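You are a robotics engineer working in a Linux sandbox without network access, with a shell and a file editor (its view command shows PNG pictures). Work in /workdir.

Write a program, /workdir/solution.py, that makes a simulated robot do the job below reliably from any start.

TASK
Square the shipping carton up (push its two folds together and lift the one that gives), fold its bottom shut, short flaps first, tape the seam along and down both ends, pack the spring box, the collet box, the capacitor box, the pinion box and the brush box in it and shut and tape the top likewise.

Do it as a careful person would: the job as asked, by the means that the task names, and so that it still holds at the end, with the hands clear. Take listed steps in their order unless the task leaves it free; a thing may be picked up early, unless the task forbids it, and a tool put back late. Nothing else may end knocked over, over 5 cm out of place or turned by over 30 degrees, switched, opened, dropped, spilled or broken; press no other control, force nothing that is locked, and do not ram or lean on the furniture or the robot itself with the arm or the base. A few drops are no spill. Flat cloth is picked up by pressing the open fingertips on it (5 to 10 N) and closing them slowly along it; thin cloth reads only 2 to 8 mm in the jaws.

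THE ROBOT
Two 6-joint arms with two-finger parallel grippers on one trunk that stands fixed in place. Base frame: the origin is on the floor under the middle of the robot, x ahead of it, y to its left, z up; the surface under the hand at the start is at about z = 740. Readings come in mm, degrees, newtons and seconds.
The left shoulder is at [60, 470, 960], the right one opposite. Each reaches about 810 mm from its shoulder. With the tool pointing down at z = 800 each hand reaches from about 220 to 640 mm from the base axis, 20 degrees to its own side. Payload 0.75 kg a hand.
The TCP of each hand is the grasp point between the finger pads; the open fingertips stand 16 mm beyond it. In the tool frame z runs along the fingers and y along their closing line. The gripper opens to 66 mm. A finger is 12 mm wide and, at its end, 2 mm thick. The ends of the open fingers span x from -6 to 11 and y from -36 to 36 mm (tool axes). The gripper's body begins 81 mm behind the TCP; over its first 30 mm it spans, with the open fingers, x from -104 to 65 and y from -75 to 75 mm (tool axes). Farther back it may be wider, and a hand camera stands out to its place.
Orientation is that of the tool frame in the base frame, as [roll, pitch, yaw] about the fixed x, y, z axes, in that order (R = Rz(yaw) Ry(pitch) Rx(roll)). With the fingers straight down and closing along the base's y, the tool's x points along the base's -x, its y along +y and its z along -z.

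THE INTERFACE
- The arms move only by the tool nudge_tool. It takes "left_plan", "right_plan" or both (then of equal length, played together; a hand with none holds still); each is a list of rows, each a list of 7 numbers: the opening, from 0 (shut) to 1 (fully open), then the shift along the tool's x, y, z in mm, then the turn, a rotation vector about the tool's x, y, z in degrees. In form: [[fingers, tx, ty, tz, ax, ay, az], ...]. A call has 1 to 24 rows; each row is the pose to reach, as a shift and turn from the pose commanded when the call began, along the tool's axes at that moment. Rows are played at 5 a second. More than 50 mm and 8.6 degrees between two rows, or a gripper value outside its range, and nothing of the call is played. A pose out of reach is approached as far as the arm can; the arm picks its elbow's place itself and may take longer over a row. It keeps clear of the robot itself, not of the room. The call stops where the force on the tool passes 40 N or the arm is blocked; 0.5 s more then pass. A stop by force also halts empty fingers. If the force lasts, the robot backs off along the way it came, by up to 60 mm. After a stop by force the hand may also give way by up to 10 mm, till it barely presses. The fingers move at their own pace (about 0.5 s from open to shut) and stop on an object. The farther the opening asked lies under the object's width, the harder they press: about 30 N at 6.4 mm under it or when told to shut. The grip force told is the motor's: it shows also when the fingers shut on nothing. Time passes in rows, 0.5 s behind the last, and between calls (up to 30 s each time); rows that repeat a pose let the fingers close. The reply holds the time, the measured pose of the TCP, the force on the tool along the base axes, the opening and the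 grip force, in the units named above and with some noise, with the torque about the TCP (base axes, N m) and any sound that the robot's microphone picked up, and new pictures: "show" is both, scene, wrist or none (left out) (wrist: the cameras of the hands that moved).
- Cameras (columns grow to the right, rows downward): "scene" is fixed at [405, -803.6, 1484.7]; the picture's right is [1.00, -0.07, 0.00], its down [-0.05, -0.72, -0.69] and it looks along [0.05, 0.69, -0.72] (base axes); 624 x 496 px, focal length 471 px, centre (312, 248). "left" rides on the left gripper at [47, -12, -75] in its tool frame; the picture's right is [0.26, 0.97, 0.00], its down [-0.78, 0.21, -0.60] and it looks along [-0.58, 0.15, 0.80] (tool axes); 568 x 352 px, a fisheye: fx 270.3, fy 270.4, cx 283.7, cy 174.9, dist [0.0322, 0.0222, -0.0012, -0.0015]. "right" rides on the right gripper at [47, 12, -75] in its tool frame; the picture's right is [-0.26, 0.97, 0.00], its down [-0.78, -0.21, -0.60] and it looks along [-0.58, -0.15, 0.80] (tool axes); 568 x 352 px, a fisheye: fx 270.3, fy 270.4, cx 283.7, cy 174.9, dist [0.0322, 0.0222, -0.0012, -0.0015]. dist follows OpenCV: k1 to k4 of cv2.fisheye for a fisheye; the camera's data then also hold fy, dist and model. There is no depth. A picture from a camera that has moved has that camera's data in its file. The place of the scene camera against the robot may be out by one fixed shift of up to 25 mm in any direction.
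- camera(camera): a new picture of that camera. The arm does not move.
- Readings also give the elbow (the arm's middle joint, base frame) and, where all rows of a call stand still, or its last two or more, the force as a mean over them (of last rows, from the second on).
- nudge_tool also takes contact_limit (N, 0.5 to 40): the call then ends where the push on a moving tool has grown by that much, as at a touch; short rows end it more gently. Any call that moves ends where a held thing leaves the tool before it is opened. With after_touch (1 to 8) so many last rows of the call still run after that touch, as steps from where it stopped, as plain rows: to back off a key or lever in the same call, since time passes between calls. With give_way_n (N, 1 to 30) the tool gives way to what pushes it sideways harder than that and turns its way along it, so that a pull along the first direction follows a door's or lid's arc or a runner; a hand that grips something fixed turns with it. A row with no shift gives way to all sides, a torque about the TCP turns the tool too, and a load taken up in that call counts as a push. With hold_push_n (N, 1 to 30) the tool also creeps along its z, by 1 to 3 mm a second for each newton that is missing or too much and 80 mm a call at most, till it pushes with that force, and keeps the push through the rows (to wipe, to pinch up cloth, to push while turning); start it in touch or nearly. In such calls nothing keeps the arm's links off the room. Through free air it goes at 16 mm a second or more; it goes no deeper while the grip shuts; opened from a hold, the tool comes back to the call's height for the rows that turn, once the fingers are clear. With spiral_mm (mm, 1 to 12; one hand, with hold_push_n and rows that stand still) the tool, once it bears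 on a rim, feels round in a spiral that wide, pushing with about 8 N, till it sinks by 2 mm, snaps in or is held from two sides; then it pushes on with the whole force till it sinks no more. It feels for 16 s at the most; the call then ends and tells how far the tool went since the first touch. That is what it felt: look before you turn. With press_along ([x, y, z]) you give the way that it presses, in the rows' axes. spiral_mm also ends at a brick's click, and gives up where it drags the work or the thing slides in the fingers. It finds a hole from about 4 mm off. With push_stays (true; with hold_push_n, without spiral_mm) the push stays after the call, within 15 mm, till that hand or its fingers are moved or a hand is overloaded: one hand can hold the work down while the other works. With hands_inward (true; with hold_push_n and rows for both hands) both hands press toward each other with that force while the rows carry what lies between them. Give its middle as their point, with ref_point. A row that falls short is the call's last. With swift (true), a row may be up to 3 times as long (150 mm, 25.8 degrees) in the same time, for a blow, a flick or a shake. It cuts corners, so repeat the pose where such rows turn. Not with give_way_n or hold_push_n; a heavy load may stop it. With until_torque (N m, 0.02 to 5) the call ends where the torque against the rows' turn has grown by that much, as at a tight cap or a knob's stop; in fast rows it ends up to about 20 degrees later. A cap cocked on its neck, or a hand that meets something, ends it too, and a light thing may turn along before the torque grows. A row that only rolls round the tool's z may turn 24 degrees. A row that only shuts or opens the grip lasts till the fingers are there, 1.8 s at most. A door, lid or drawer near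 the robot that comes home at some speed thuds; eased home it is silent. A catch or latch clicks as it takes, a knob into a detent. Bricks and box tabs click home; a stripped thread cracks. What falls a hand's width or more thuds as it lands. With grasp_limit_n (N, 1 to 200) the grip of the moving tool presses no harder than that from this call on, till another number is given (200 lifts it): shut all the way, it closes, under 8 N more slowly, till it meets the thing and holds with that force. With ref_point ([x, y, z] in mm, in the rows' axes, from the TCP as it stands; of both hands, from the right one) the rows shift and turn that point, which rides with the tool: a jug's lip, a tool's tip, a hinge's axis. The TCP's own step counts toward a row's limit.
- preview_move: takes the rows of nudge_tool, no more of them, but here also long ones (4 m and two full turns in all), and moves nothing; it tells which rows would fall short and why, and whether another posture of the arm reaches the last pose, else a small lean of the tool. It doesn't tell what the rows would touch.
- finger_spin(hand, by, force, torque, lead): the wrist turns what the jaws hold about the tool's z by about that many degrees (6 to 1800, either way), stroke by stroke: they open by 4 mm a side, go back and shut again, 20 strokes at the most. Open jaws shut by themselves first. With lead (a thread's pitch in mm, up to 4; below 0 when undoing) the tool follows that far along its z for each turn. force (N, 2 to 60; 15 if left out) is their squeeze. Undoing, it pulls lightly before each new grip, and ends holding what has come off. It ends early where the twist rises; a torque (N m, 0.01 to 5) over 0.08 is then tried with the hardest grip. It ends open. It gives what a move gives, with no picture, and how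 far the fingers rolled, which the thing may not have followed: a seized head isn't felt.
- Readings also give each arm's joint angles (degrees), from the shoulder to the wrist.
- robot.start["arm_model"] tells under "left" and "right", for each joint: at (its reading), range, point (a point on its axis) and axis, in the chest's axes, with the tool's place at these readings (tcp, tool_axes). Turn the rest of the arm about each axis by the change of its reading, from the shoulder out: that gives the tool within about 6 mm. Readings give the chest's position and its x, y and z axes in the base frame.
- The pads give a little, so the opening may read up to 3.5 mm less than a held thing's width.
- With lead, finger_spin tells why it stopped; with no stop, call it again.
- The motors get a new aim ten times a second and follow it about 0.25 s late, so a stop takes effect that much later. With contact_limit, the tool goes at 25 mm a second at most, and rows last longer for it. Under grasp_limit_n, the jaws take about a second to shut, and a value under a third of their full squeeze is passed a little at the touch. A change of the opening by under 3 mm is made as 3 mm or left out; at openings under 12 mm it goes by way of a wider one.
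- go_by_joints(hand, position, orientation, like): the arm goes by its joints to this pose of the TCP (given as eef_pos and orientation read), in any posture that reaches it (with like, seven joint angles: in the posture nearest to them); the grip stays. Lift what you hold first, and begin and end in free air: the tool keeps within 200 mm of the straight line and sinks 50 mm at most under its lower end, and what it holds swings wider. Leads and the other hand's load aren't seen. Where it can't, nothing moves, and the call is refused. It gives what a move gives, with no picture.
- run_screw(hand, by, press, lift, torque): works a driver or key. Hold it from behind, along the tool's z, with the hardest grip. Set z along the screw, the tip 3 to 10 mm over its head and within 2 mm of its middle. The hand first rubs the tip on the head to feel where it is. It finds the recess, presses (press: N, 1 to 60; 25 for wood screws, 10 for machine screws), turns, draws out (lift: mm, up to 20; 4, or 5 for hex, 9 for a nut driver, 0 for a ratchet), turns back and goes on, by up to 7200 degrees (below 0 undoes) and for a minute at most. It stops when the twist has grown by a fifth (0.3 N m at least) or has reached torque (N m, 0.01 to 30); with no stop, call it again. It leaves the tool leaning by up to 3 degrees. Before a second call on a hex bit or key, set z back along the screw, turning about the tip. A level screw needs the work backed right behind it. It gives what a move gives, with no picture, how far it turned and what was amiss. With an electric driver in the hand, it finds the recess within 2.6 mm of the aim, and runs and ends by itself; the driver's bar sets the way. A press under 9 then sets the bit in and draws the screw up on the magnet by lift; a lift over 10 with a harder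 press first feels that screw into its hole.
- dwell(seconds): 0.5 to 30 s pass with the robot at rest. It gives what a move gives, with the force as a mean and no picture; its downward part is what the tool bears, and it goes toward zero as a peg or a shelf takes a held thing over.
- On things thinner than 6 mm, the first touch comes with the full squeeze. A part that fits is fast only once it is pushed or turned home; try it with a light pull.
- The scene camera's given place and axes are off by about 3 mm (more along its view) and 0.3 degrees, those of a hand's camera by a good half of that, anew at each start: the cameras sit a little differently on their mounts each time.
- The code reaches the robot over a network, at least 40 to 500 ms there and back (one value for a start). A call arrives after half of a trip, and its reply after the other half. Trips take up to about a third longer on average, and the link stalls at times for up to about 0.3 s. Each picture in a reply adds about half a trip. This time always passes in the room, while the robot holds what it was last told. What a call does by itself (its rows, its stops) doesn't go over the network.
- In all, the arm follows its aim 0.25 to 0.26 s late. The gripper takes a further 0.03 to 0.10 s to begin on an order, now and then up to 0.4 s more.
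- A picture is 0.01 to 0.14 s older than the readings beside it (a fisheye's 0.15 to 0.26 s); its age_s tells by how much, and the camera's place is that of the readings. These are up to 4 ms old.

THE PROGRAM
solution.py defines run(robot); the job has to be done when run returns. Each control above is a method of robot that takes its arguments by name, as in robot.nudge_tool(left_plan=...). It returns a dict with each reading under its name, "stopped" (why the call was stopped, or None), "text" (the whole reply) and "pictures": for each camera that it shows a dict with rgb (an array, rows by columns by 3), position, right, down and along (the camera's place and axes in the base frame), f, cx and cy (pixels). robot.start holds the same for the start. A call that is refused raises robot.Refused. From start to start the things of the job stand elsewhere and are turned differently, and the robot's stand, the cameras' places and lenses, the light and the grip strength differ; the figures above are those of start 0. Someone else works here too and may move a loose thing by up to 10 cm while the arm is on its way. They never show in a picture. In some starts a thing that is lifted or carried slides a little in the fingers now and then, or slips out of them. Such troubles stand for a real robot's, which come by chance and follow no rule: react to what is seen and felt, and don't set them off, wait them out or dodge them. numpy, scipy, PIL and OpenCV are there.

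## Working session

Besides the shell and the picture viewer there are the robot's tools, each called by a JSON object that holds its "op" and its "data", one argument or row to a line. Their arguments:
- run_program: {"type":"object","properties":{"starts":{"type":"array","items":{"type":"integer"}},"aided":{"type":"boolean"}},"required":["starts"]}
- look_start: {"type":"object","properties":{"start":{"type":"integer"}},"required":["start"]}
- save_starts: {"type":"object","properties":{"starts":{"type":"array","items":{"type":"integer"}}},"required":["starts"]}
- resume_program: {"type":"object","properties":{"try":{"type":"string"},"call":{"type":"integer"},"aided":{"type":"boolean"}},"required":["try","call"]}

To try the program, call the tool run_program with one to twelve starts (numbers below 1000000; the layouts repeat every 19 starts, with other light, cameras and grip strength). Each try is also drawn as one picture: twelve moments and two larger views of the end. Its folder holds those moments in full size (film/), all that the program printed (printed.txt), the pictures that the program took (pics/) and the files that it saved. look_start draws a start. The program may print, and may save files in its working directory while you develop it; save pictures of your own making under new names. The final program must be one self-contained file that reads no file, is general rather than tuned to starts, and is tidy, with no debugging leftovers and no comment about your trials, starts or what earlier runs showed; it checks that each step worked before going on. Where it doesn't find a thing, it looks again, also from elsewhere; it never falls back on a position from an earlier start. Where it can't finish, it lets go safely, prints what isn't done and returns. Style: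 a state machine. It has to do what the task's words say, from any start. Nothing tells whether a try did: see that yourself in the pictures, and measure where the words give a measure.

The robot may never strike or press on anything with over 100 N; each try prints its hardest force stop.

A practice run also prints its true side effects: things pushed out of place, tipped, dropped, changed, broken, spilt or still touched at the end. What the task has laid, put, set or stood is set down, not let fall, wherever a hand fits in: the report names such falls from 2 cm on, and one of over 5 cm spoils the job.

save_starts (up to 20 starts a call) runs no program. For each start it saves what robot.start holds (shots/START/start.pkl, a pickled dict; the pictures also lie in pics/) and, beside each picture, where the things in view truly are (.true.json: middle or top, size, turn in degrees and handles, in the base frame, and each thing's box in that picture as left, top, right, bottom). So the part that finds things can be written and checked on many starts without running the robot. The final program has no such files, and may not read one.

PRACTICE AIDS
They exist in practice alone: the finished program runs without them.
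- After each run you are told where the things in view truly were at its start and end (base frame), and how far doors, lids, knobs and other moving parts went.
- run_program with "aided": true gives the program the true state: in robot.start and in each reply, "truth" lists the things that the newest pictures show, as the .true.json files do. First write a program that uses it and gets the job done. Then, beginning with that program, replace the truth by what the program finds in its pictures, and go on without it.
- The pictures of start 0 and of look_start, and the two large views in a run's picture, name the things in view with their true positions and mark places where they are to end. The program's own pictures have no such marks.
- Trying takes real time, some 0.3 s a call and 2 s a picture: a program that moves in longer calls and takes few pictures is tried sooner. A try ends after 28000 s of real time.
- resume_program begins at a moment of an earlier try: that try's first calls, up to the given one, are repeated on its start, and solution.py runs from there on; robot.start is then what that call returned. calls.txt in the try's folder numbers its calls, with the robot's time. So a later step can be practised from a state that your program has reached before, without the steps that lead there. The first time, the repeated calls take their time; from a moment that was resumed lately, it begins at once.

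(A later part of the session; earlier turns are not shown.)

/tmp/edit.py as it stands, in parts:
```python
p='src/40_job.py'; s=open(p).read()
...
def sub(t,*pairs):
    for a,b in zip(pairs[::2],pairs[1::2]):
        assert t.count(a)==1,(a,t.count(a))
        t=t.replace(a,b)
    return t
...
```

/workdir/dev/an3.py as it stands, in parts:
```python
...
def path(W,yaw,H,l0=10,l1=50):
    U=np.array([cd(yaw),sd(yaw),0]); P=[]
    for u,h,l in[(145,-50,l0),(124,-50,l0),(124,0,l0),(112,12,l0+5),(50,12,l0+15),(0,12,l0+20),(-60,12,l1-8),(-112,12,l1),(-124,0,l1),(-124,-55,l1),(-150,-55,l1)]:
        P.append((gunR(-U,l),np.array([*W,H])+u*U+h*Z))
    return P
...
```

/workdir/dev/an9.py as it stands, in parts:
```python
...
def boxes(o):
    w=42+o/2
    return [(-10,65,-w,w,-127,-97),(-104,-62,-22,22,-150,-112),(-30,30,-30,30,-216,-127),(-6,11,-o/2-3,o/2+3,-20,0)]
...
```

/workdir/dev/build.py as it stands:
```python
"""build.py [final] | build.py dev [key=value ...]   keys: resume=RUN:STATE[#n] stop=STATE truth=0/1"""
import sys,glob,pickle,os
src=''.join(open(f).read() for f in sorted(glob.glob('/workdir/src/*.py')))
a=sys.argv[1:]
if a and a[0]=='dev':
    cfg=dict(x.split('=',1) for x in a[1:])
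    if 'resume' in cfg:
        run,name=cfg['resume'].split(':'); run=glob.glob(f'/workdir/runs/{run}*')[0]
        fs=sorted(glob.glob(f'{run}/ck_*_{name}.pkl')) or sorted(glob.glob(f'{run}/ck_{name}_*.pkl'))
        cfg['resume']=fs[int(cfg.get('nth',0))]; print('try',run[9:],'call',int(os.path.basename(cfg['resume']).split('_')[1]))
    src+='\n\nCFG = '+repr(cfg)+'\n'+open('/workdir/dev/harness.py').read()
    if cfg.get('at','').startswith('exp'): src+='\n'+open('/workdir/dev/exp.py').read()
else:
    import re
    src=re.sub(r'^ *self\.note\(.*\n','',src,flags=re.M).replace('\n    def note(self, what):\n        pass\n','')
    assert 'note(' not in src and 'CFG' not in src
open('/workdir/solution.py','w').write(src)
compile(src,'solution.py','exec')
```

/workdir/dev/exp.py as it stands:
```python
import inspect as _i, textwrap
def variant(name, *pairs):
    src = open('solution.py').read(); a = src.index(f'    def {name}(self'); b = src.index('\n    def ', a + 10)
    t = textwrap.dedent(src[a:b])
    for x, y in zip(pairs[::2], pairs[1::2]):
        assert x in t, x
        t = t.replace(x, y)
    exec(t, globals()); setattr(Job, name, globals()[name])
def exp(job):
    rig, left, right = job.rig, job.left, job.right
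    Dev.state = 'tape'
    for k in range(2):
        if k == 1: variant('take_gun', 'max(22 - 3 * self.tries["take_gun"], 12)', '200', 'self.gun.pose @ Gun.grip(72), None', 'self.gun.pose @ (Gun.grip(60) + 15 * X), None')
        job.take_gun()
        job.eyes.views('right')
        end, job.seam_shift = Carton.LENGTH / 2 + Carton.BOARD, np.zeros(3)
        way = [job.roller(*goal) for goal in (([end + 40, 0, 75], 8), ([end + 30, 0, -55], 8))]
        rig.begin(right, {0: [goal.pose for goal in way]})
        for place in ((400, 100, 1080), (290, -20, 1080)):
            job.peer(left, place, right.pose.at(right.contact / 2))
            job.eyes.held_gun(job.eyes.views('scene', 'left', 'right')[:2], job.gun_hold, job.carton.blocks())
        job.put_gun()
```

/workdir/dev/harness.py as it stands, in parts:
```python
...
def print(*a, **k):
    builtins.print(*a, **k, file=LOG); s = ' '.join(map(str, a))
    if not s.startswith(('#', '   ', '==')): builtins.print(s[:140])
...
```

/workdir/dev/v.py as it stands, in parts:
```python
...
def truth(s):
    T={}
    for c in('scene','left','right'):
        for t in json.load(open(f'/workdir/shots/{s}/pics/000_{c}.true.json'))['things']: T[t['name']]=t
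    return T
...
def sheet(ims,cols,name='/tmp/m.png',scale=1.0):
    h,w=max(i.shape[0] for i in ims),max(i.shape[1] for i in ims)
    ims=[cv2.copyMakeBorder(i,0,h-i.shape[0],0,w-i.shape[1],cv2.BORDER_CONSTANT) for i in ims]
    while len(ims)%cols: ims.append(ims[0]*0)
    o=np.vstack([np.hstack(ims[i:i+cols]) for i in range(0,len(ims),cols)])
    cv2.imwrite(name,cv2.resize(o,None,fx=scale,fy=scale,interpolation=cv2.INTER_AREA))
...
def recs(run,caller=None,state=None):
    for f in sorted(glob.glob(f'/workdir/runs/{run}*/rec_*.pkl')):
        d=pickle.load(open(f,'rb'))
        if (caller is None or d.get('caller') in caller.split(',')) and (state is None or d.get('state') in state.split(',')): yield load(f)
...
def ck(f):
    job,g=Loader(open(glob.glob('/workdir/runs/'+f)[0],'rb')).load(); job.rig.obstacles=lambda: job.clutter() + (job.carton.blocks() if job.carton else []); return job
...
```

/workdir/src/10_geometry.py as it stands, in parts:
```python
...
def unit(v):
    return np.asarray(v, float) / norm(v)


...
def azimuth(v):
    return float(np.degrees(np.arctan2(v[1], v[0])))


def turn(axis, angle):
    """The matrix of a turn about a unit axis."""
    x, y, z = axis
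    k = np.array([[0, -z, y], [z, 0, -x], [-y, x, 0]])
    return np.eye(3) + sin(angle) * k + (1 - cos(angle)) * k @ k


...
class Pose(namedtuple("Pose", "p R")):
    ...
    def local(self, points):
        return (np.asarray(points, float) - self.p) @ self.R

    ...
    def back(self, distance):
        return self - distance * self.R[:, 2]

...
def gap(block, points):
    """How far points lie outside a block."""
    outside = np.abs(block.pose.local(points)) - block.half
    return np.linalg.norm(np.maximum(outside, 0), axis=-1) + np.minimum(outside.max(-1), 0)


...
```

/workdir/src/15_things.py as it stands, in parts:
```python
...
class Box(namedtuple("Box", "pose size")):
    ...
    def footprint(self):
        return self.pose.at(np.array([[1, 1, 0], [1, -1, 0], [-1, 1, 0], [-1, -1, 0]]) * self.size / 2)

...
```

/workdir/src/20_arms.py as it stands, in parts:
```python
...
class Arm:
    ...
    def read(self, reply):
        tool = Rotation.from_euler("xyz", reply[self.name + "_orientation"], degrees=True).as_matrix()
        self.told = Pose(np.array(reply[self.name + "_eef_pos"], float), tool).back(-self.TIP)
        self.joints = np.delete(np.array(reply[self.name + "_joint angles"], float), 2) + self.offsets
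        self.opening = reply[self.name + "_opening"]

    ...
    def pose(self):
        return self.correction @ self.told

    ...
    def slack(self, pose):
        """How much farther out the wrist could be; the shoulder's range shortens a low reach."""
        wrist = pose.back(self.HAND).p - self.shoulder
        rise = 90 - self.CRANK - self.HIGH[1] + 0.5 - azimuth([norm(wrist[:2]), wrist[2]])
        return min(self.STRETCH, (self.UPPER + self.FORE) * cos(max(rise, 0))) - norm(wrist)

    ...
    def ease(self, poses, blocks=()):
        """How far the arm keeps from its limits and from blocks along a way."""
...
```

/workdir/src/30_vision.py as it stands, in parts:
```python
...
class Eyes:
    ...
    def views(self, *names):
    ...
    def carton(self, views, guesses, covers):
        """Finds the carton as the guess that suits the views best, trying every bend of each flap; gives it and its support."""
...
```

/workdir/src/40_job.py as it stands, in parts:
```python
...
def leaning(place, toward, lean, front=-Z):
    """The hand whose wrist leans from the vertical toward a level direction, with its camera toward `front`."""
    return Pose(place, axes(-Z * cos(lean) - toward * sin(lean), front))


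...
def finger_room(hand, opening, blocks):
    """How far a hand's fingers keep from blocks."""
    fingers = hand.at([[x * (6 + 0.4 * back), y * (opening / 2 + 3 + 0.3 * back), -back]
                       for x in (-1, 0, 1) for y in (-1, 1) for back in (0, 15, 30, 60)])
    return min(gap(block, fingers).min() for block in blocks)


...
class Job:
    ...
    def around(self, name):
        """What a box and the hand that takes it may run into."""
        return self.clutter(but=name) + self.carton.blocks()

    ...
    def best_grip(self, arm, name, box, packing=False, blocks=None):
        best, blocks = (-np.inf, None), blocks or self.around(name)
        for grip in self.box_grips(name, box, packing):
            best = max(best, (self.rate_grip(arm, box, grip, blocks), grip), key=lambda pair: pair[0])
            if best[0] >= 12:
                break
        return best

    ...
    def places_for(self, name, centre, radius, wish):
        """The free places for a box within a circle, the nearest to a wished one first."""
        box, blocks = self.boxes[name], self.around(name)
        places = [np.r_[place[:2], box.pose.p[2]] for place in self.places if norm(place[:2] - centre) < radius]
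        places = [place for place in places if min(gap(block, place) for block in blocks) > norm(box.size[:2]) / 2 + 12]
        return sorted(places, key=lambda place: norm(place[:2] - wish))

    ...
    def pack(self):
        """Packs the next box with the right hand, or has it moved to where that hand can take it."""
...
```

```bash
cd /workdir; grep -n "cap" runs/123_start2042/log.txt | sed -n 1,60p | cut -c1-170; tail -5 runs/123_start2042/printed.txt | cut -c1-300
```

```text
9:   find cap 0.96 d[ 2 -1  0] y4 
14:   locate cap 0.92 d[ 3 -7  0] y-0 
15:#53 ('picked', 'capacitor', (0, -24, 0, 0)) l[-2 -1 -2]o44 C[ 452 -158  747] y-93 t0 w2 b0/0/0/0
16:#59 ('down', 'capacitor') l[0 1 0]o44 C[ 452 -158  747] y-94 t0 w2 b0/0/0/0 box[-411   12   33] y4 t0
17:   locate cap 0.90 d[-8  1  0] y0 
185:   locate cap 0.92 d[-6  0  0] y0 
186:#530 ('picked', 'capacitor', (0, 0, 0, 0)) l[0 2 1]o44 C[ 441 -161  790] y-46 t0 w93 b1/-66/-1/-59
187:#535 ('down', 'capacitor') l[0 1 2]o44  box[-202  108  -34] y-24 t0
188:   locate cap 0.92 d[-5 -1  0] y0 
190:   locate cap 0.92 d[ 4 -4  0] y1 
191:#553 ('picked', 'capacitor', (2, -11)) r[ 2 -2 -1]o0 C[ 441 -161  790] y-46 t0 w93 b-0/-66/-1/-59
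192:pack: the fingers have missed the capacitor box
194:   find cap 0.80 d[2 1 0] y-4 
195:   find capacitor none 
198:   find cap 0.87 d[ 6 -4 -7] y4 
200:   locate cap 0.45 d[-19 -22  -7] y8 
201:   find cap 0.58 d[-6 -6  0] y0 
202:pack: the capacitor box is not where it was
204:   find cap 0.80 d[2 1 0] y-4 
205:   find capacitor none 
208:   find cap 0.90 d[ 5 -5 -7] y-3 
210:   locate cap 0.56 d[ -1 -10  -7] y-1 
211:   find cap 0.77 d[-5 -2  0] y0 
212:pack: the capacitor box is not as it was
215:   find cap 0.81 d[ 7 -6 -7] y-0 
241:   find cap 0.93 d[ 5 -7 -7] y-0 
246:   find cap 0.87 d[ 5 -6 -7] y1 
251:   find cap 0.76 d[-1  0  0] y-3 
252:   find capacitor none 
255:   find cap 0.81 d[ 7 -6 -7] y1 
260:   find cap 0.81 d[ 7 -6 -7] y0 
265:   find cap 0.94 d[ 5 -6 -7] y-1 
270:   find cap 0.85 d[ 5 -7 -7] y-1 
275:   find cap 0.79 d[-1  0  0] y-3 
276:   find capacitor none 
279:   find cap 0.80 d[ 7 -6 -7] y-1 
284:   find cap 0.80 d[ 7 -6 -7] y0 
289:   find cap 0.92 d[ 5 -6 -7] y0 
294:   find cap 0.84 d[ 5 -7 -7] y1 
299:   find cap 0.76 d[-1  1  0] y-2 
300:   find capacitor none 
303:   find cap 0.80 d[ 7 -6 -7] y1 
308:   find cap 0.81 d[ 7 -6 -7] y0 
310:Giving up at 'pack': the capacitor box is not packed; the top is not shut and taped.
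pack: no box can be passed to the right hand
seek: a box is not in sight
pack: no box can be passed to the right hand
Giving up at 'pack': the capacitor box is not packed; the top is not shut and taped.
end r=1153 cpu=62
```

View /workdir/runs/123_start2042/film.png

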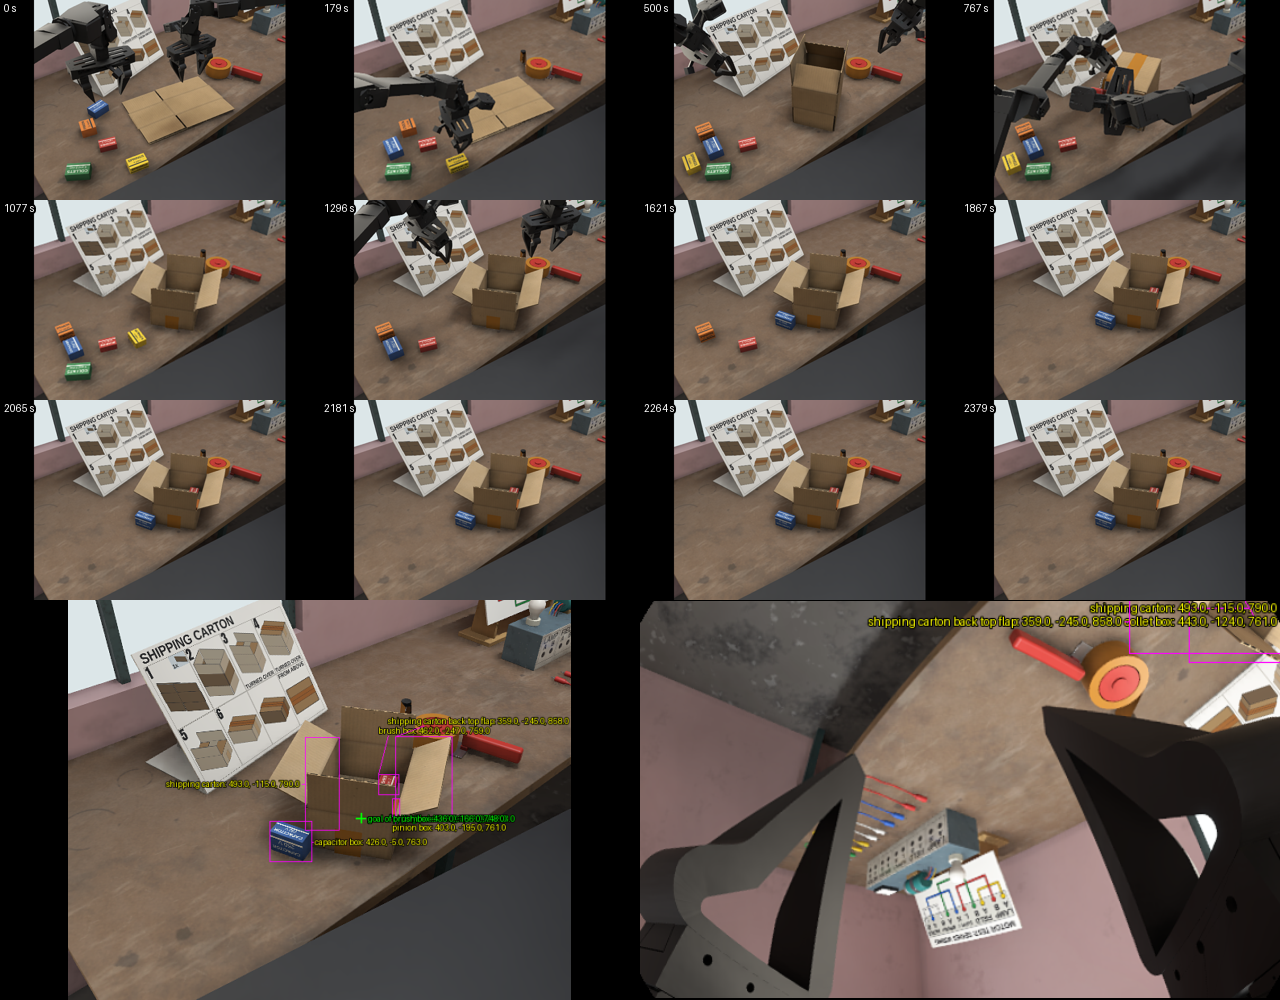

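```bash
cd /workdir; cat > /tmp/t.py <<'E'
exec(open('/workdir/dev/v.py').read())
j=ck('123_start2042/ck_0755_pack.pkl')
name='capacitor'; box=j.boxes[name]; blocks=j.around(name)
print([j.best_grip(a,name,box) for a in j.rig.arms], j.best_grip(j.right,name,box,True))
print('local',j.carton.pose.local(box.pose.p), j.carton.yaw)
top=box.pose.p+box.size[2]/2*Z
P=np.reshape(j.places_for(name, box.pose.p[:2], 100, j.RELAY), (-1, 3)); print(len(P))
for shift in (P-box.pose.p)[:6]:
    stages = np.linspace(box.footprint(), box.footprint() + shift, 12)
    gaps = np.min([gap(block, stages) for block in blocks], axis=(0, 2)); print(shift,gaps)
shift=P[0]-box.pose.p; path=[top,top+shift]
res=[]
for lean, swing, arm, facing in itertools.product((5, 20, 35, 50), (0, 40, -40, 80, -80), j.rig.arms, (1, -1)):
    toward = turn(Z, swing) @ unit((arm.shoulder - path[0]) * [1, 1, 0])
    way = [leaning(place, toward, lean, facing * Z) for place in path]
    way = [way[0].back(85), way[0].back(25), *way, way[-1].back(85)]
    res.append((round(arm.ease(way,blocks)),lean,swing,arm.name,facing,round(min(arm.slack(h) for h in way)),round(min(finger_room(h,0,blocks) for h in way))))
for r in sorted(res)[::-1][:8]: print(r)
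print(len(j.rig.arms[0].cargo))
E
python /tmp/t.py; grep -n "def ease" -A22 src/20_arms.py; grep -n "def free_places" -A25 src/30_vision.py
```

```text
[(np.float64(-0.11751917215231034), (2, -12, -12, 0)), (np.float64(-0.7294270478539862), (0, 35, -12, 0))] (np.float64(-23.392285252672693), (0, -11))
local [-122.6  102.6  -34.5] -47.93130867254999
69
[-62.7  71.3   0. ] [ 7.1 -1.5  6.1 14.7 23.3 32.  40.6 49.2 57.8 66.4 75.  83.7]
[-62.7  56.3   0. ] [ 7.1 -0.5  4.2 11.8 19.4 27.1 34.7 42.4 50.  57.7 65.3 73. ]
[-77.7  56.3   0. ] [ 7.1 -1.5  6.1 14.7 23.3 31.9 40.5 49.1 57.7 66.3 72.8 79.4]
[-47.7  71.3   0. ] [ 7.1 -0.5  4.2 11.8 19.5 27.2 34.8 42.5 50.2 57.9 65.7 73.4]
[-47.7  56.3   0. ] [ 7.1  0.4  2.2  8.9 15.6 22.3 29.  35.7 42.4 49.1 55.8 62.4]
[-62.7  41.3   0. ] [ 7.1  0.5  2.2  8.9 15.6 22.2 28.9 35.6 42.3 48.9 55.6 61.9]
(25, 50, -40, 'left', 1, 79, 21)
(25, 50, -40, 'left', -1, 79, 21)
(22, 35, -40, 'left', 1, 67, 15)
(22, 35, -40, 'left', -1, 67, 15)
(18, 20, 0, 'left', -1, 58, 4)
(10, 50, 40, 'left', -1, 79, 14)
(6, 35, 40, 'left', 1, 67, 5)
(6, 35, 40, 'left', -1, 67, 5)
0
138:    def ease(self, poses, blocks=()):
139-        """How far the arm keeps from its limits and from blocks along a way."""
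140-        way = poses[:1]
141-        for pose in poses[1:]:
142-            count = int(max(way[-1].angle_to(pose) / 12, norm(pose.p - way[-1].p) / 50)) + 1
143-            way += [way[-1].toward(pose, (i + 1) / count) for i in range(count)]
144-        spare = min(10 + min(self.slack(pose) for pose in way) / 3, 2 * self.room(way, [self.BENCH, self.TABLE_TOP, *blocks]))
145-        try:
146-            joints = np.array([self.posture(self.within_reach(pose)) for pose in way])
147-        except Unreachable:
148-            return -np.inf
149-        jump = np.abs(np.diff(joints, axis=0)).max(initial=0)
150-        return min(spare, min(map(self.margin, joints)) + 8, joints[:, 4].min() - 10, (70 - jump) / 1.5)
151-
152-    def torques(self, joints, place, force):
153-        """Joint torques (N m) that a force at a place makes."""
154-        _, points, ways = self.chain(joints)
155-        return np.einsum("ij,ij->i", np.cross(place - points, force), ways) / 1000
156-
157-    def command(self, joints, push):
158-        """The pose to command so that the arm comes to these joint angles and pushes with this force."""
159-        hand, points, _ = self.chain(joints)
160-        weights = [((points[2] + points[3]) / 2, 8.8, 3), (hand.back(156).p, 7.8, 6), ((points[1] + points[2]) / 2, 7.8, 2)]
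378:    def free_places(self, views, covers):
379-        """Places for a box: well inside the table's front and left edges, and clear of what is neither table nor known."""
380-        grid = np.mgrid[150:680:5, -450:600:5, TABLE:TABLE + 1].transpose(3, 1, 2, 0)[0]
381-        points, covers = grid.reshape(-1, 3), [Block(block.pose, block.half + 6) for block in covers]
382-        votes, steps, options = np.full(len(points), -0.05), np.arange(-800, 900, 5), []
383-        for view in views:
384-            pixels = view.project(points)
385-            bare = cast(covers, view.pose.p, view.rays(pixels))[0] > 1e5
386-            votes += (view.at(view.tint("table"), pixels) - 0.5) * view.shows(pixels) * bare
387-        for yaw in range(-24, 25, 2):
388-            outward = (points @ turn(Z, yaw))[:, :2] * [-1, 1]
389-            totals = np.histogram2d(*outward.T, steps, weights=votes * (points[:, 0] < 600))[0].cumsum(0).cumsum(1)
390-            corner = steps[1:][list(np.unravel_index(totals.argmax(), totals.shape))]
391-            options.append((totals.max(), (corner - outward).min(1).reshape(grid.shape[:2])))
392-        depth = max(options, key=lambda option: option[0])[1]
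393-        unknown = ndimage.binary_opening((votes.reshape(depth.shape) < -0.25) & (depth > 15), np.ones((5, 5)))
394-        free = (depth > 42) & ~ndimage.binary_dilation(unknown, np.hypot(*np.mgrid[-70:71:5, -70:71:5]) <= 70)
395-        return grid[::3, ::3][free[::3, ::3] & (grid[::3, ::3, 0] < 600)]
396-
397-    def tape_is_whole(self, views, carton, depth):
398-        """Whether a band more orange than the card beside it runs along the seam and so far down both ends."""
399-        lid = fit(views, "carton", partial(slid, carton), [8, 8, 4], (10, 7, 5, 3, 3)).lid
400-        end, across = Carton.LENGTH / 2 + Carton.BOARD, np.outer([-58, -50, -42, -10, 0, 10, 42, 50, 58], Y)
401-        path = [(x * X, Z) for x in range(-100, 101, 20)]
402-        path += [(side * end * X - z * Z, side * X) for side in (1, -1) for z in range(10, depth + 1, 20)]
403-        verdicts = []
```

```bash
cd /workdir; python - <<'E'
import sys; sys.path.insert(0,'/workdir/dev'); from ed import F
F('40').sub('gaps.min() > min(gaps[0] - 1, 4) and','gaps.min() > min(gaps[0], 0) - 3 and')
E
python dev/build.py dev resume=123_start2042:pack nth=9; ls runs/123_start2042/ck_*pack* | cat -n; ls runs/123_start2037/ck_*pack* | cat -n
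```

```text
try runs/123_start2042 call 643
     1	runs/123_start2042/ck_0405_pack.pkl
     2	runs/123_start2042/ck_0425_pack.pkl
     3	runs/123_start2042/ck_0453_pack.pkl
     4	runs/123_start2042/ck_0470_pack.pkl
     5	runs/123_start2042/ck_0495_pack.pkl
     6	runs/123_start2042/ck_0523_pack.pkl
     7	runs/123_start2042/ck_0541_pack.pkl
     8	runs/123_start2042/ck_0591_pack.pkl
     9	runs/123_start2042/ck_0632_pack.pkl
    10	runs/123_start2042/ck_0643_pack.pkl
    11	runs/123_start2042/ck_0659_pack.pkl
    12	runs/123_start2042/ck_0679_pack.pkl
    13	runs/123_start2042/ck_0709_pack.pkl
    14	runs/123_start2042/ck_0727_pack.pkl
    15	runs/123_start2042/ck_0755_pack.pkl
    16	runs/123_start2042/ck_0766_pack.pkl
    17	runs/123_start2042/ck_0777_pack.pkl
    18	runs/123_start2042/ck_0810_pack.pkl
    19	runs/123_start2042/ck_0821_pack.pkl
    20	runs/123_start2042/ck_0832_pack.pkl
    21	runs/123_start2042/ck_0843_pack.pkl
    22	runs/123_start2042/ck_0876_pack.pkl
    23	runs/123_start2042/ck_0887_pack.pkl
    24	runs/123_start2042/ck_0898_pack.pkl
    25	runs/123_start2042/ck_0909_pack.pkl
    26	runs/123_start2042/ck_0942_pack.pkl
     1	runs/123_start2037/ck_0509_pack.pkl
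     2	runs/123_start2037/ck_0528_pack.pkl
     3	runs/123_start2037/ck_0555_pack.pkl
     4	runs/123_start2037/ck_0574_pack.pkl
     5	runs/123_start2037/ck_0603_pack.pkl
     6	runs/123_start2037/ck_0623_pack.pkl
     7	runs/123_start2037/ck_0654_pack.pkl
     8	runs/123_start2037/ck_0671_pack.pkl
     9	runs/123_start2037/ck_0703_pack.pkl
    10	runs/123_start2037/ck_0714_pack.pkl
    11	runs/123_start2037/ck_0748_pack.pkl
    12	runs/123_start2037/ck_0761_pack.pkl
    13	runs/123_start2037/ck_0773_pack.pkl
    14	runs/123_start2037/ck_0784_pack.pkl
    15	runs/123_start2037/ck_0818_pack.pkl
    16	runs/123_start2037/ck_0831_pack.pkl
    17	runs/123_start2037/ck_0843_pack.pkl
    18	runs/123_start2037/ck_0854_pack.pkl
    19	runs/123_start2037/ck_0888_pack.pkl
    20	runs/123_start2037/ck_0901_pack.pkl
```

```bash
cd /workdir; python dev/build.py dev resume=123_start2042:pack nth=9 stop=crease_short snap=scene snapin=pack
```

```text
try runs/123_start2042 call 643
```

{"op": "resume_program", "data": {
  "try": "runs/123_start2042",
  "call": 643,
  "aided": true
}}

```text
start 2042: the program ran to its end; ended at 2220 s after 282 calls; force stops 0; side effects: none; picture: runs/124_start2042/film.png
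truly, at the start (base frame, mm): shipping carton middle [452.0, -83.0, 742.0], turned -93.0 degrees; spring box middle [281.0, 104.0, 753.0], turned -96.0 degrees; shipping carton inside top [410.0, -80.0, 818.0], turned -93.0 degrees; collet box middle [345.0, 268.0, 755.0], turned 63.0 degrees; capacitor box middle [580.0, 114.0, 756.0], turned 108.0 degrees; pinion box middle [503.0, 182.0, 758.0], turned -7.0 degrees; brush box middle [401.0, 151.0, 752.0], turned 77.0 degrees; shipping carton front bottom flap middle [366.0, -78.0, 742.0], turned to 0.0 degrees (shut 90.0, open 0.0); shipping carton left bottom flap middle [372.0, -43.0, 748.0], turned to 0.0 degrees (shut 90.0, open 0.0); shipping carton back bottom flap middle [357.0, -227.0, 751.0], turned to 0.0 degrees (shut 90.0, open 0.0); shipping carton left wall middle [454.0, -48.0, 748.0], turned to 2.0 degrees (shut 90.0, open 0.0); shipping carton right bottom flap middle [359.0, -263.0, 744.0], turned to -0.0 degrees (shut 90.0, open 0.0); shipping carton back wall middle [443.0, -233.0, 751.0], turned to 178.0 degrees (shut 90.0, open 0.0); shipping carton left top flap middle [537.0, -53.0, 748.0], turned to 0.0 degrees (shut 90.0, open 0.0); shipping carton front top flap middle [538.0, -88.0, 742.0], turned to 0.0 degrees (shut 90.0, open 0.0); shipping carton back top flap middle [529.0, -238.0, 751.0], turned to 0.0 degrees (shut 90.0, open 0.0)
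truly, at the end (base frame, mm): shipping carton middle [489.0, -107.0, 790.0], turned -47.0 degrees; spring box middle [364.0, -134.0, 760.0], turned -48.0 degrees; shipping carton inside top [433.0, -159.0, 748.0], turned -47.0 degrees; collet box middle [440.0, -117.0, 761.0], turned 44.0 degrees; capacitor box middle [479.0, -162.0, 770.0], turned 42.0 degrees; pinion box middle [403.0, -195.0, 761.0], turned 133.0 degrees; brush box middle [466.0, -242.0, 759.0], turned -49.0 degrees; shipping carton back top flap middle [357.0, -239.0, 858.0], turned to -59.3 degrees (shut 90.0, open 0.0); shipping carton left top flap middle [358.0, -80.0, 872.0], turned to -1.4 degrees (shut 90.0, open 0.0); shipping carton back wall middle [381.0, -217.0, 790.0], turned to 92.6 degrees (shut 90.0, open 0.0); shipping carton right top flap middle [512.0, -243.0, 872.0], turned to -0.0 degrees (shut 90.0, open 0.0); shipping carton left wall middle [359.0, -80.0, 790.0], turned to 87.4 degrees (shut 90.0, open 0.0); shipping carton front top flap middle [514.0, -83.0, 854.0], turned to -65.7 degrees (shut 90.0, open 0.0); shipping carton back bottom flap middle [409.0, -191.0, 742.0], turned to 90.0 degrees (shut 90.0, open 0.0); shipping carton left bottom flap middle [386.0, -107.0, 745.0], turned to 89.7 degrees (shut 90.0, open 0.0); shipping carton right wall middle [511.0, -244.0, 790.0], turned to 87.4 degrees (shut 90.0, open 0.0)
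truly, parts that move: shipping carton front bottom flap turns from 90 (shut) to 0 (open) degrees: 0 at the start, -3.2 to 90.3 on the way, 90 at the end; shipping carton left bottom flap turns from 90 (shut) to 0 (open) degrees: 0 at the start, -0.6 to 145 on the way, 89.7 at the end; shipping carton back bottom flap turns from 90 (shut) to 0 (open) degrees: 0 at the start, -8 to 90.3 on the way, 90 at the end; shipping carton left wall turns from 90 (shut) to 0 (open) degrees: 2 at the start, 2 to 134.2 on the way, 87.4 at the end; shipping carton right bottom flap turns from 90 (shut) to 0 (open) degrees: -0 at the start, -0 to 146.9 on the way, 89.7 at the end; shipping carton back wall turns from 90 (shut) to 0 (open) degrees: 178 at the start, 45.8 to 178 on the way, 92.6 at the end; shipping carton left top flap turns from 90 (shut) to 0 (open) degrees: 0 at the start, -5.2 to 0 on the way, -1.4 at the end; shipping carton front top flap turns from 90 (shut) to 0 (open) degrees: 0 at the start, -110.6 to 3.2 on the way, -65.7 at the end
seek: a box is not in sight
seek: a box is not in sight
pack: the capacitor box is not where it was
pack: the capacitor box is not as it was
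end r=367 cpu=14
```

```bash
cd /workdir; cut -c1-170 runs/124_start2042/log.txt | head -70; ls runs/124_start2042/snap*
```

```text
== #643 t=1590 r=0 pack
   locate cap 0.92 d[ 4 -3  0] y-1 
#652 ('dragged', 'capacitor', 20, 0) l[-1  1 -1]o0 C[ 441 -161  790] y-46 t0 w93 b1/-66/-1/-59
== #653 t=1610 r=11 seek
   find cap 0.81 d[2 1 0] y-4 
== #662 t=1633 r=23 pack
   locate cap 0.92 d[ 5 -3  0] y-1 
#671 ('dragged', 'capacitor', 20, 0) l[ 0  2 -2]o0 
== #672 t=1657 r=34 seek
   find cap 0.80 d[2 1 0] y-4 
   find capacitor none 
seek: a box is not in sight
== #695 t=1721 r=67 seek
   find cap 0.79 d[1 0 0] y-3 
== #703 t=1734 r=76 pack
   locate cap 0.90 d[ 4 -3  0] y-1 
#711 ('dragged', 'capacitor', 20, 0) l[ 0  1 -1]o0 
== #712 t=1758 r=88 seek
   find cap 0.80 d[2 2 0] y-3 
   find capacitor none 
seek: a box is not in sight
== #735 t=1821 r=120 seek
   find cap 0.88 d[ 6 -3 -7] y5 
== #743 t=1835 r=129 pack
   locate cap 0.54 d[  0 -12  -7] y-1 
   find cap 0.60 d[-2 -5  0] y-3 
pack: the capacitor box is not where it was
== #754 t=1866 r=141 seek
   find cap 0.82 d[ 4 -3 -7] y-3 
== #762 t=1879 r=151 pack
   locate cap 0.56 d[  0 -10  -7] y-1 
   find cap 0.77 d[-4 -2  0] y0 
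pack: the capacitor box is not as it was
== #773 t=1911 r=166 pack
   locate cap 0.92 d[-4 -1  0] y0 
#781 ('picked', 'capacitor', (0, 0, 12, 0)) l[-2  1 -2]o33 
#786 ('down', 'capacitor') l[-1  1 -2]o33  box[-201  109  -27] y-34 t90
   locate cap 0.92 d[-5  1  0] y-0 
== #793 t=1951 r=191 pack
   locate cap 0.93 d[ 4 -3  0] y-0 
#805 ('picked', 'capacitor', (2, -11)) r[-1 -1  0]o30 C[ 441 -161  790] y-46 t0 w93 b-0/-66/-1/-59
   locate 0.84 d[ 1 -3  0] y0 w-0 b0/-1/-1/-0  C[ 441 -161  790] y-46 t0 w93 b-0/-66/-1/-59 
#814 ('down', 'capacitor') r[-2 -1 -1]o30 C[ 441 -161  790] y-46 t0 w93 b-0/-66/-3/-59 box[ 33  33 -17] y-1 t97
   carton 0.95 d[ 2 -3  0] y0 w-0 b1/-1/-1/-0  C[ 441 -161  790] y-46 t0 w93 b-0/-66/-1/-59 
== #824 t=2006 r=232 pack
   locate pin 0.88 d[-4  1  0] y0 
#832 ('picked', 'pinion', (0, 0, 0, 0)) l[ 0  0 -1]o50 C[ 441 -161  790] y-46 t0 w93 b1/-66/-1/-59
#837 ('down', 'pinion') l[-2  1  0]o50  box[-204  106  -32] y-23 t0
   locate pin 0.88 d[-3  1  0] y-1 
== #844 t=2053 r=257 pack
   locate pin 0.84 d[1 2 0] y-0 
#857 ('picked', 'pinion', (0, 10)) r[-1 -1 -3]o49 C[ 441 -161  790] y-46 t0 w93 b-0/-66/-1/-59
   locate 0.89 d[ 1 -1  0] y0 w0 b-1/-1/1/-0  C[ 441 -161  790] y-46 t0 w93 b-0/-66/-1/-59 
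#867 ('down', 'pinion') r[-1  0 -1]o49 C[ 441 -161  790] y-46 t0 w93 b-0/-67/-1/-59 box[  2 -47 -27] y-1 t3
   carton 0.93 d[ 2 -2  0] y0 w-0 b2/-1/-2/0  C[ 441 -161  790] y-46 t0 w93 b-0/-66/-1/-59 
== #876 t=2117 r=300 pack
   locate bru 0.90 d[-1 -1  0] y-0 
#883 ('picked', 'brush', (0, 0, 0, 0)) l[ 0 -1  1]o35 C[ 441 -161  790] y-46 t0 w93 b2/-66/-1/-59
#889 ('down', 'brush') l[2 1 2]o35  box[-199  108  -38] y-44 t1
   locate bru 0.90 d[-3  1  0] y-0 
== #896 t=2164 r=327 pack
   locate bru 0.91 d[1 1 0] y0 
#906 ('picked', 'brush', (0, 19)) r[ 1 -1  0]o35 
   locate 0.89 d[ 2 -1  0] y0 w-0 b0/-2/-0/-1  C[ 441 -161  790] y-46 t0 w93 b-0/-66/-1/-59 
#915 ('down', 'brush') r[ 5 -6  6]o35 C[ 441 -161  790] y-46 t0 w93 b-0/-66/-4/-59 box[ 80 -32 -21] y-1 t6
   carton 0.93 d[ 2 -2  0] y-0 w-0 b2/-1/-2/0  C[ 440 -162  790] y-47 t0 w93 b-0/-66/-1/-59 
== #925 t=2219 r=367 crease_short
end r=367 cpu=14
runs/124_start2042/snap_0652_scene.png
runs/124_start2042/snap_0671_scene.png
runs/124_start2042/snap_0711_scene.png
runs/124_start2042/snap_0781_scene.png
runs/124_start2042/snap_0786_scene.png
runs/124_start2042/snap_0805_scene.png
runs/124_start2042/snap_0814_scene.png
runs/124_start2042/snap_0832_scene.png
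runs/124_start2042/snap_0837_scene.png
runs/124_start2042/snap_0857_scene.png
runs/124_start2042/snap_0867_scene.png
runs/124_start2042/snap_0883_scene.png
runs/124_start2042/snap_0889_scene.png
runs/124_start2042/snap_0906_scene.png
runs/124_start2042/snap_0915_scene.png
```

```bash
cd /workdir; cat > /tmp/t.py <<'E'
exec(open('/workdir/dev/v.py').read())
for f in sorted(glob.glob('/workdir/runs/124_start2042/ck_*pack.pkl')):
    j=ck(f[14:]); b=j.boxes.get('capacitor'); print(f[-13:], b and (b.pose.p.round(), b.size, round(azimuth(b.pose.R[:,0]))))
ims=[]
for r in recs('124_start2042',caller='spot'):
    t=r.truth.get('capacitor box')
    if t and r.n<790: print(r.n,t['centre'],t.get('tilt'),t['yaw']); ims.append(r.views[0].rgb[:,:,::-1])
sheet(ims[:6],3,scale=0.75)
E
python /tmp/t.py; grep -E "^\((64[4-9]|65[0-3])," runs/124_start2042/plays.txt | cut -c1-250
```

```text
0643_pack.pkl (array([396.,  35., 763.]), array([66., 32., 46.]), 33)
0662_pack.pkl (array([402.,  39., 763.]), array([66., 32., 46.]), 29)
0703_pack.pkl (array([399.,  40., 763.]), array([66., 32., 46.]), 30)
0743_pack.pkl (array([403.,  38., 756.]), array([66., 46., 32.]), 38)
0762_pack.pkl (array([402.,  39., 756.]), array([66., 46., 32.]), 30)
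0773_pack.pkl (array([393.,  40., 763.]), array([66., 32., 46.]), 33)
0793_pack.pkl (array([376.,  61., 763.]), array([66., 32., 46.]), 10)
0824_pack.pkl None
0844_pack.pkl None
0876_pack.pkl None
0896_pack.pkl None
647 [396.0, 37.0, 763.0] 90 33.0
666 [395.0, 38.0, 763.0] 90 33.0
707 [394.0, 40.0, 763.0] 90 33.0
748 [393.0, 42.0, 763.0] 90 33.0
767 [393.0, 42.0, 763.0] 90 33.0
777 [393.0, 42.0, 763.0] 90 33.0
(644, 'pack', 'right', True, False, [-25.0, -45.0, 120.0, 0.0, 85.0, 0.0], [-1.0, -1.0, 1.0, -1.0, -1.0, -1.0], [0.0, 0.0, 0.0, 0.0, 0.0, 0.0], [0.0, 0.0, 0.0], [-24.777, -45.026, 120.265, -0.493, 84.985, -0.112], [-25.3, -45.353, 119.933, -0.2, 84.7
(646, 'pack', 'left', True, False, [52.483, 26.537, 90.091, 0.0, 43.371, 0.0], [1.0, 1.0, -1.0, -1.0, -1.0, 1.0], [0.0, 0.0, 0.0, 0.0, 0.0, 0.0], [0.0, 0.0, 0.0], [52.27, 26.532, 89.839, 0.08, 43.377, 0.027], [52.783, 25.854, 89.161, -0.2, 43.097, 0.
(648, 'pack', 'left', True, False, [51.726, 36.359, 84.812, 0.413, 38.831, -1.034], [-1.0, 1.0, -1.0, 1.0, -1.0, -1.0], [0.0, 0.0, 0.0, 0.0, 0.0, 0.0], [0.0, 0.0, 0.0], [51.67, 36.232, 84.739, 0.38, 38.477, -1.473], [51.426, 35.589, 83.901, 0.616, 38
(649, 'pack', 'left', True, False, [51.726, 36.359, 84.812, 0.413, 38.831, -1.034], [1.0, 1.0, 1.0, 1.0, -1.0, -1.0], [0.028, 0.11, 0.049, 0.0, 0.0, 0.0], [0.0, 0.0, 0.0], [51.87, 36.332, 85.239, 0.58, 38.377, -1.473], [52.054, 35.699, 84.85, 0.616, 
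(650, 'pack', 'left', True, False, [51.726, 36.359, 84.812, 0.413, 38.831, -1.034], [-1.0, 1.0, -1.0, 1.0, -1.0, -1.0], [-0.025, 0.11, -0.009, 0.0, 0.0, 0.0], [0.0, 0.0, 0.0], [51.67, 36.532, 84.539, 0.48, 38.877, -1.473], [51.401, 35.699, 83.892, 0.
(652, 'pack', 'left', True, False, [52.119, 36.89, 75.21, 0.168, 47.901, -0.455], [0.901, -1.0, 1.0, -0.272, 1.0, 0.977], [-0.025, 0.11, -0.009, 0.0, 0.0, 0.0], [0.0, 0.0, 0.0], [52.17, 36.932, 75.339, 0.08, 47.777, -0.373], [52.364, 34.684, 75.154, 
```

View /tmp/m.png

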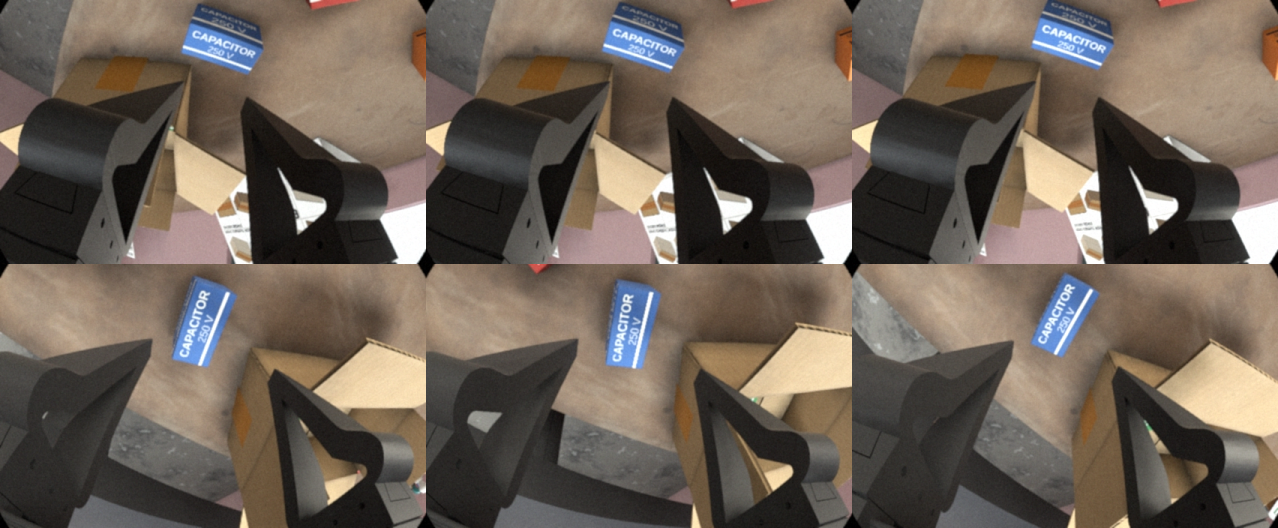

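```bash
cd /workdir; grep -n "def topple" -A26 keep/src_122/40_job.py; grep -l "toppl" runs/*/log.txt | tr '\n' ' '; for f in $(grep -l "toppl" runs/*/log.txt); do echo $f; grep -A4 "toppl" $f | cut -c1-120 | grep -E "toppl|find|locate" | head -6; done; grep -n "def crease_short" -A27 src/40_job.py
```

```text
444:    def topple(self, name):
445-        """Tips a box over that has landed on its side or end, where there is room; so tall, it would stop the short flaps."""
446-        rig, box, blocks = self.rig, self.boxes[name], self.clutter(but=name) + self.carton.blocks()
447-        (length, thickness, height), (along, across, _) = box.size, box.pose.R.T
448-        onward = across * np.sign(across @ (self.carton.pose.p - box.pose.p))
449-        pivot, top = box.pose.p + (thickness * onward - height * Z) / 2, box.pose.p + height / 2 * Z + 2 * onward
450-        swept = np.linspace(top, pivot + height * onward + thickness * Z, 6)
451-        if min(gap(block, swept + side * length / 2 * along).min() for block in blocks for side in (-1, 1)) < 4:
452-            return False
453-        arc = [pivot + turn(np.cross(Z, onward), angle) @ (top - pivot) for angle in (0, 20, 40, 60)]
454-        for arm, lean, facing in itertools.product(rig.arms, (5, 20), (1, -1)):
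455-            way = [leaning(place, unit((arm.shoulder - top) * [1, 1, 0]), lean, facing * Z) for place in [top + 30 * Z] + arc]
456-            if arm.ease(way, blocks) > 3:
457-                self.park(rig.arms[arm is self.left])
458-                rig.begin(arm, {0: way}, 0.0)
459-                rig.settle([arm])
460-                del self.boxes[name]
461-                self.tries["topple", name] += 1
462-                rig.move({arm: [Goal(hand, push=-3 * Z) for hand in way[1:]] + [way[0], way[0] + 120 * Z]}, step=6)
463-                return True
464-        return False
465-
466-    def stow(self, name, grip):
467-        """Sets a box in its slot. The hand tilts and comes down from the middle, to keep clear of the walls."""
468-        rig, arm, (along, across, _, facing) = self.rig, self.right, self.SLOTS[name]
469-        floor = -Carton.ON_BOTTOM + Carton.BOARD * (1 + (abs(along) > 0))
470-        inward = turn(Y, -7 * np.sign(along)) if facing % 180 else turn(X, 7 * np.sign(across))
711:    def crease_short(self):
712-        """Bends a short flap inward by pinching it and rolling the hand about its crease."""
713-        rig, arm, carton = self.rig, self.right, self.carton
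714-        flap = Carton.NEAR if carton.bends[Carton.NEAR] < 18 else Carton.FAR
715-
716-        def hand(bend, along, lean, facing):
717-            return pinch(carton.flap(flap, bend), along, 40, lean, facing)
718-
719-        start = carton.bends[flap]
720-        choices = itertools.product((0, -12, 12, -24, 24), (0, -8, 8, -16, 16), (1, -1))
721-        self.park(self.left)
722-        choice = rig.begin(arm, {c: [hand(start, *c).back(80), hand(start, *c), hand(55, *c)] for c in choices}, 0.7,
723-                           avoid=[carton.blocks()[4 + long] for long in (Carton.LEFT, Carton.RIGHT)])
724-        self.note(choice)
725-        self.confirm(arm)
726-        self.expect(carton.bent([flap], 30.0))
727-        rig.move({arm: hand(start, *choice)}, step=20)
728-        rig.jaws({arm: 0.0}, 5)
729-        self.feel_flap(arm)
730-        rig.move({arm: [Goal(hand(bend, *choice), push=-10 * Z) for bend in np.linspace(start, 55, 5)]}, sweep=4)
731-        self.note("rolled")
732-        rig.wait(8)
733-        rig.move({arm: [hand(55, *choice), hand(31, *choice)]}, sweep=4)
734-        rig.jaws({arm: 0.35}, 3)
735-        rig.move({arm: [hand(31, *choice).back(60), hand(31, *choice).back(60) + 50 * Z]}, step=20)
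736-        self.done()
737-
738-    def fold_short(self):
```

```bash
cd /workdir; sed -n 738,762p src/40_job.py; grep -n "class Carton" -A22 src/15_things.py | grep -E "LENGTH|FLAP|BOARD"; grep -n "BOXES =" -A3 src/15_things.py; grep -n "def move" -A42 src/20_arms.py
```

```text
    def fold_short(self):
        """Pushes both short flaps deep into the carton, so that they spring back to level; any higher, they jam the long ones."""
        rig, carton = self.rig, self.carton
        flaps = {self.left: Carton.NEAR, self.right: Carton.FAR}
        leans = {50: 42, 80: 45, 95: 48, 110: 48, 125: 42, 137: 33, 146: 24}

        def finger(arm, bend, radius, force):
            """The hand leans so far that its body stays beyond the ends of the long flaps."""
            flap, lean = carton.flap(flaps[arm], bend), np.interp(bend, list(leans), list(leans.values()))
            return Goal(leaning(flap.at([0, 8, radius]), carton.wall(flaps[arm]).R[:, 1], lean), 0.0, -force * flap.R[:, 1])

        for arm in flaps:
            rig.begin(arm, {0: [finger(arm, -5, 110, 0).pose, finger(arm, 146, 52, 0).pose]}, 0.0)
        self.confirm(*flaps)
        self.expect(carton.bent(flaps.values(), 87.0))
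        rig.move({arm: finger(arm, 10, 56, 0) for arm in flaps})
        rig.settle(rig.arms, 3)
        rig.move({arm: [finger(arm, bend, 52, bend / 14) for bend in leans] for arm in flaps}, step=8, sweep=4)
        self.note("deep")
        rig.wait(17)
        release = ((128, 52, 3), (100, 50, 0), (60, 52, 0), (0, 130, 0))
        rig.move({arm: [finger(arm, *stage) for stage in release] for arm in flaps}, step=14)
        self.done()

    def long_finger(self, arm, bend, radius, force, slant, face=1):
13-    LENGTH, WIDTH, HEIGHT, FLAP, BOARD = 220.0, 150.0, 97.0, 75.0, 4.0
14-    ON_FLAPS, ON_BOTTOM = 124.0, 50.5
18-        return self.pose.at(end * self.LENGTH / 2 * X + side * self.WIDTH / 2 * heading(self.shear))
21-        return self.LENGTH if wall % 2 else self.WIDTH
26-        middle = (1 if wall < 2 else -1) * (self.WIDTH / 2 * heading(self.shear) if wall % 2 else self.LENGTH / 2 * X)
27-        return self.pose @ Pose(middle + outward * self.BOARD / 2, axes(Z, np.cross(outward, Z)))
130:BOXES = {"spring": (60, 40, 26), "collet": (70, 42, 30), "capacitor": (66, 46, 32), "pinion": (50, 50, 36),
131-         "brush": (56, 36, 24)}
234:    def move(self, ways, step=25.0, sweep=6.0, **options):
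235-        """Takes hands along straight lines through {arm: goal or goals}, `step` mm and `sweep` degrees a row."""
236-        ways = {arm: [g if isinstance(g, Goal) else Goal(g) for g in (way if isinstance(way, list) else [way])]
237-                for arm, way in ways.items()}
238-        legs = max(len(way) for way in ways.values())
239-        last = {arm: Goal(arm.target, arm.grip, arm.push) for arm in ways}
240-        tracks = {arm: [] for arm in ways}
241-        for leg in range(legs):
242-            goals = {arm: way[min(leg, len(way) - 1)] for arm, way in ways.items()}
243-            goals = {arm: Goal(arm.within_reach(g.pose), last[arm].grip if g.grip is None else g.grip, g.push)
244-                     for arm, g in goals.items()}
245-            count = max(int(max(norm(g.pose.p - last[arm].pose.p) / step, g.pose.angle_to(last[arm].pose) / sweep,
246-                                norm(g.push - last[arm].push) / 4)) + 1 for arm, g in goals.items())
247-            shares = list(np.arange(1, count + 1) / count)
248-            if leg == legs - 1:
249-                shares[-1:] = [1 - 0.4 / count, 1 - 0.1 / count, 1]
250-            for arm, goal in goals.items():
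251-                for share in shares:
252-                    joints = arm.solve(last[arm].pose.toward(goal.pose, share))
253-                    if np.abs(joints - (tracks[arm][-1][0] if tracks[arm] else arm.aim)).max() > 100:
254-                        raise Unreachable(f"the {arm.name} wrist would have to flip")
255-                    tracks[arm].append((joints, goal.grip, last[arm].push + share * (goal.push - last[arm].push)))
256-            last = goals
257-        self.play(tracks, **options)
258-
259-    def insist(self, stages, most):
260-        """Takes hands through stages {arm: goal}; a hand that falls behind pushes up to `most` harder than its goal says."""
261-        extra = dict.fromkeys(stages[0], 0.0)
262-        for goals in stages:
263-            for _ in range(3):
264-                harder = {arm: goal._replace(push=goal.push + extra[arm] * unit(goal.push)) for arm, goal in goals.items()}
265-                self.move(harder, step=8)
266-                lags = {arm: (arm.target.p - arm.pose.p) @ unit(goal.push) for arm, goal in goals.items()}
267-                self.note(np.array(list(extra.values())))
268-                extra = {arm: np.clip(extra[arm] + 0.2 * lag, -2, most) for arm, lag in lags.items()}
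269-                if max(lags.values()) < 6:
270-                    break
271-
272-    def jaws(self, grips, rows=4, **options):
273-        self.play({arm: [(arm.aim, grip, arm.push)] * rows for arm, grip in grips.items()}, **options)
274-
275-    def settle(self, arms, tolerance=2.0, rounds=3):
276-        """Makes up for what the joints' friction has left of the way; for hands in free air."""
```

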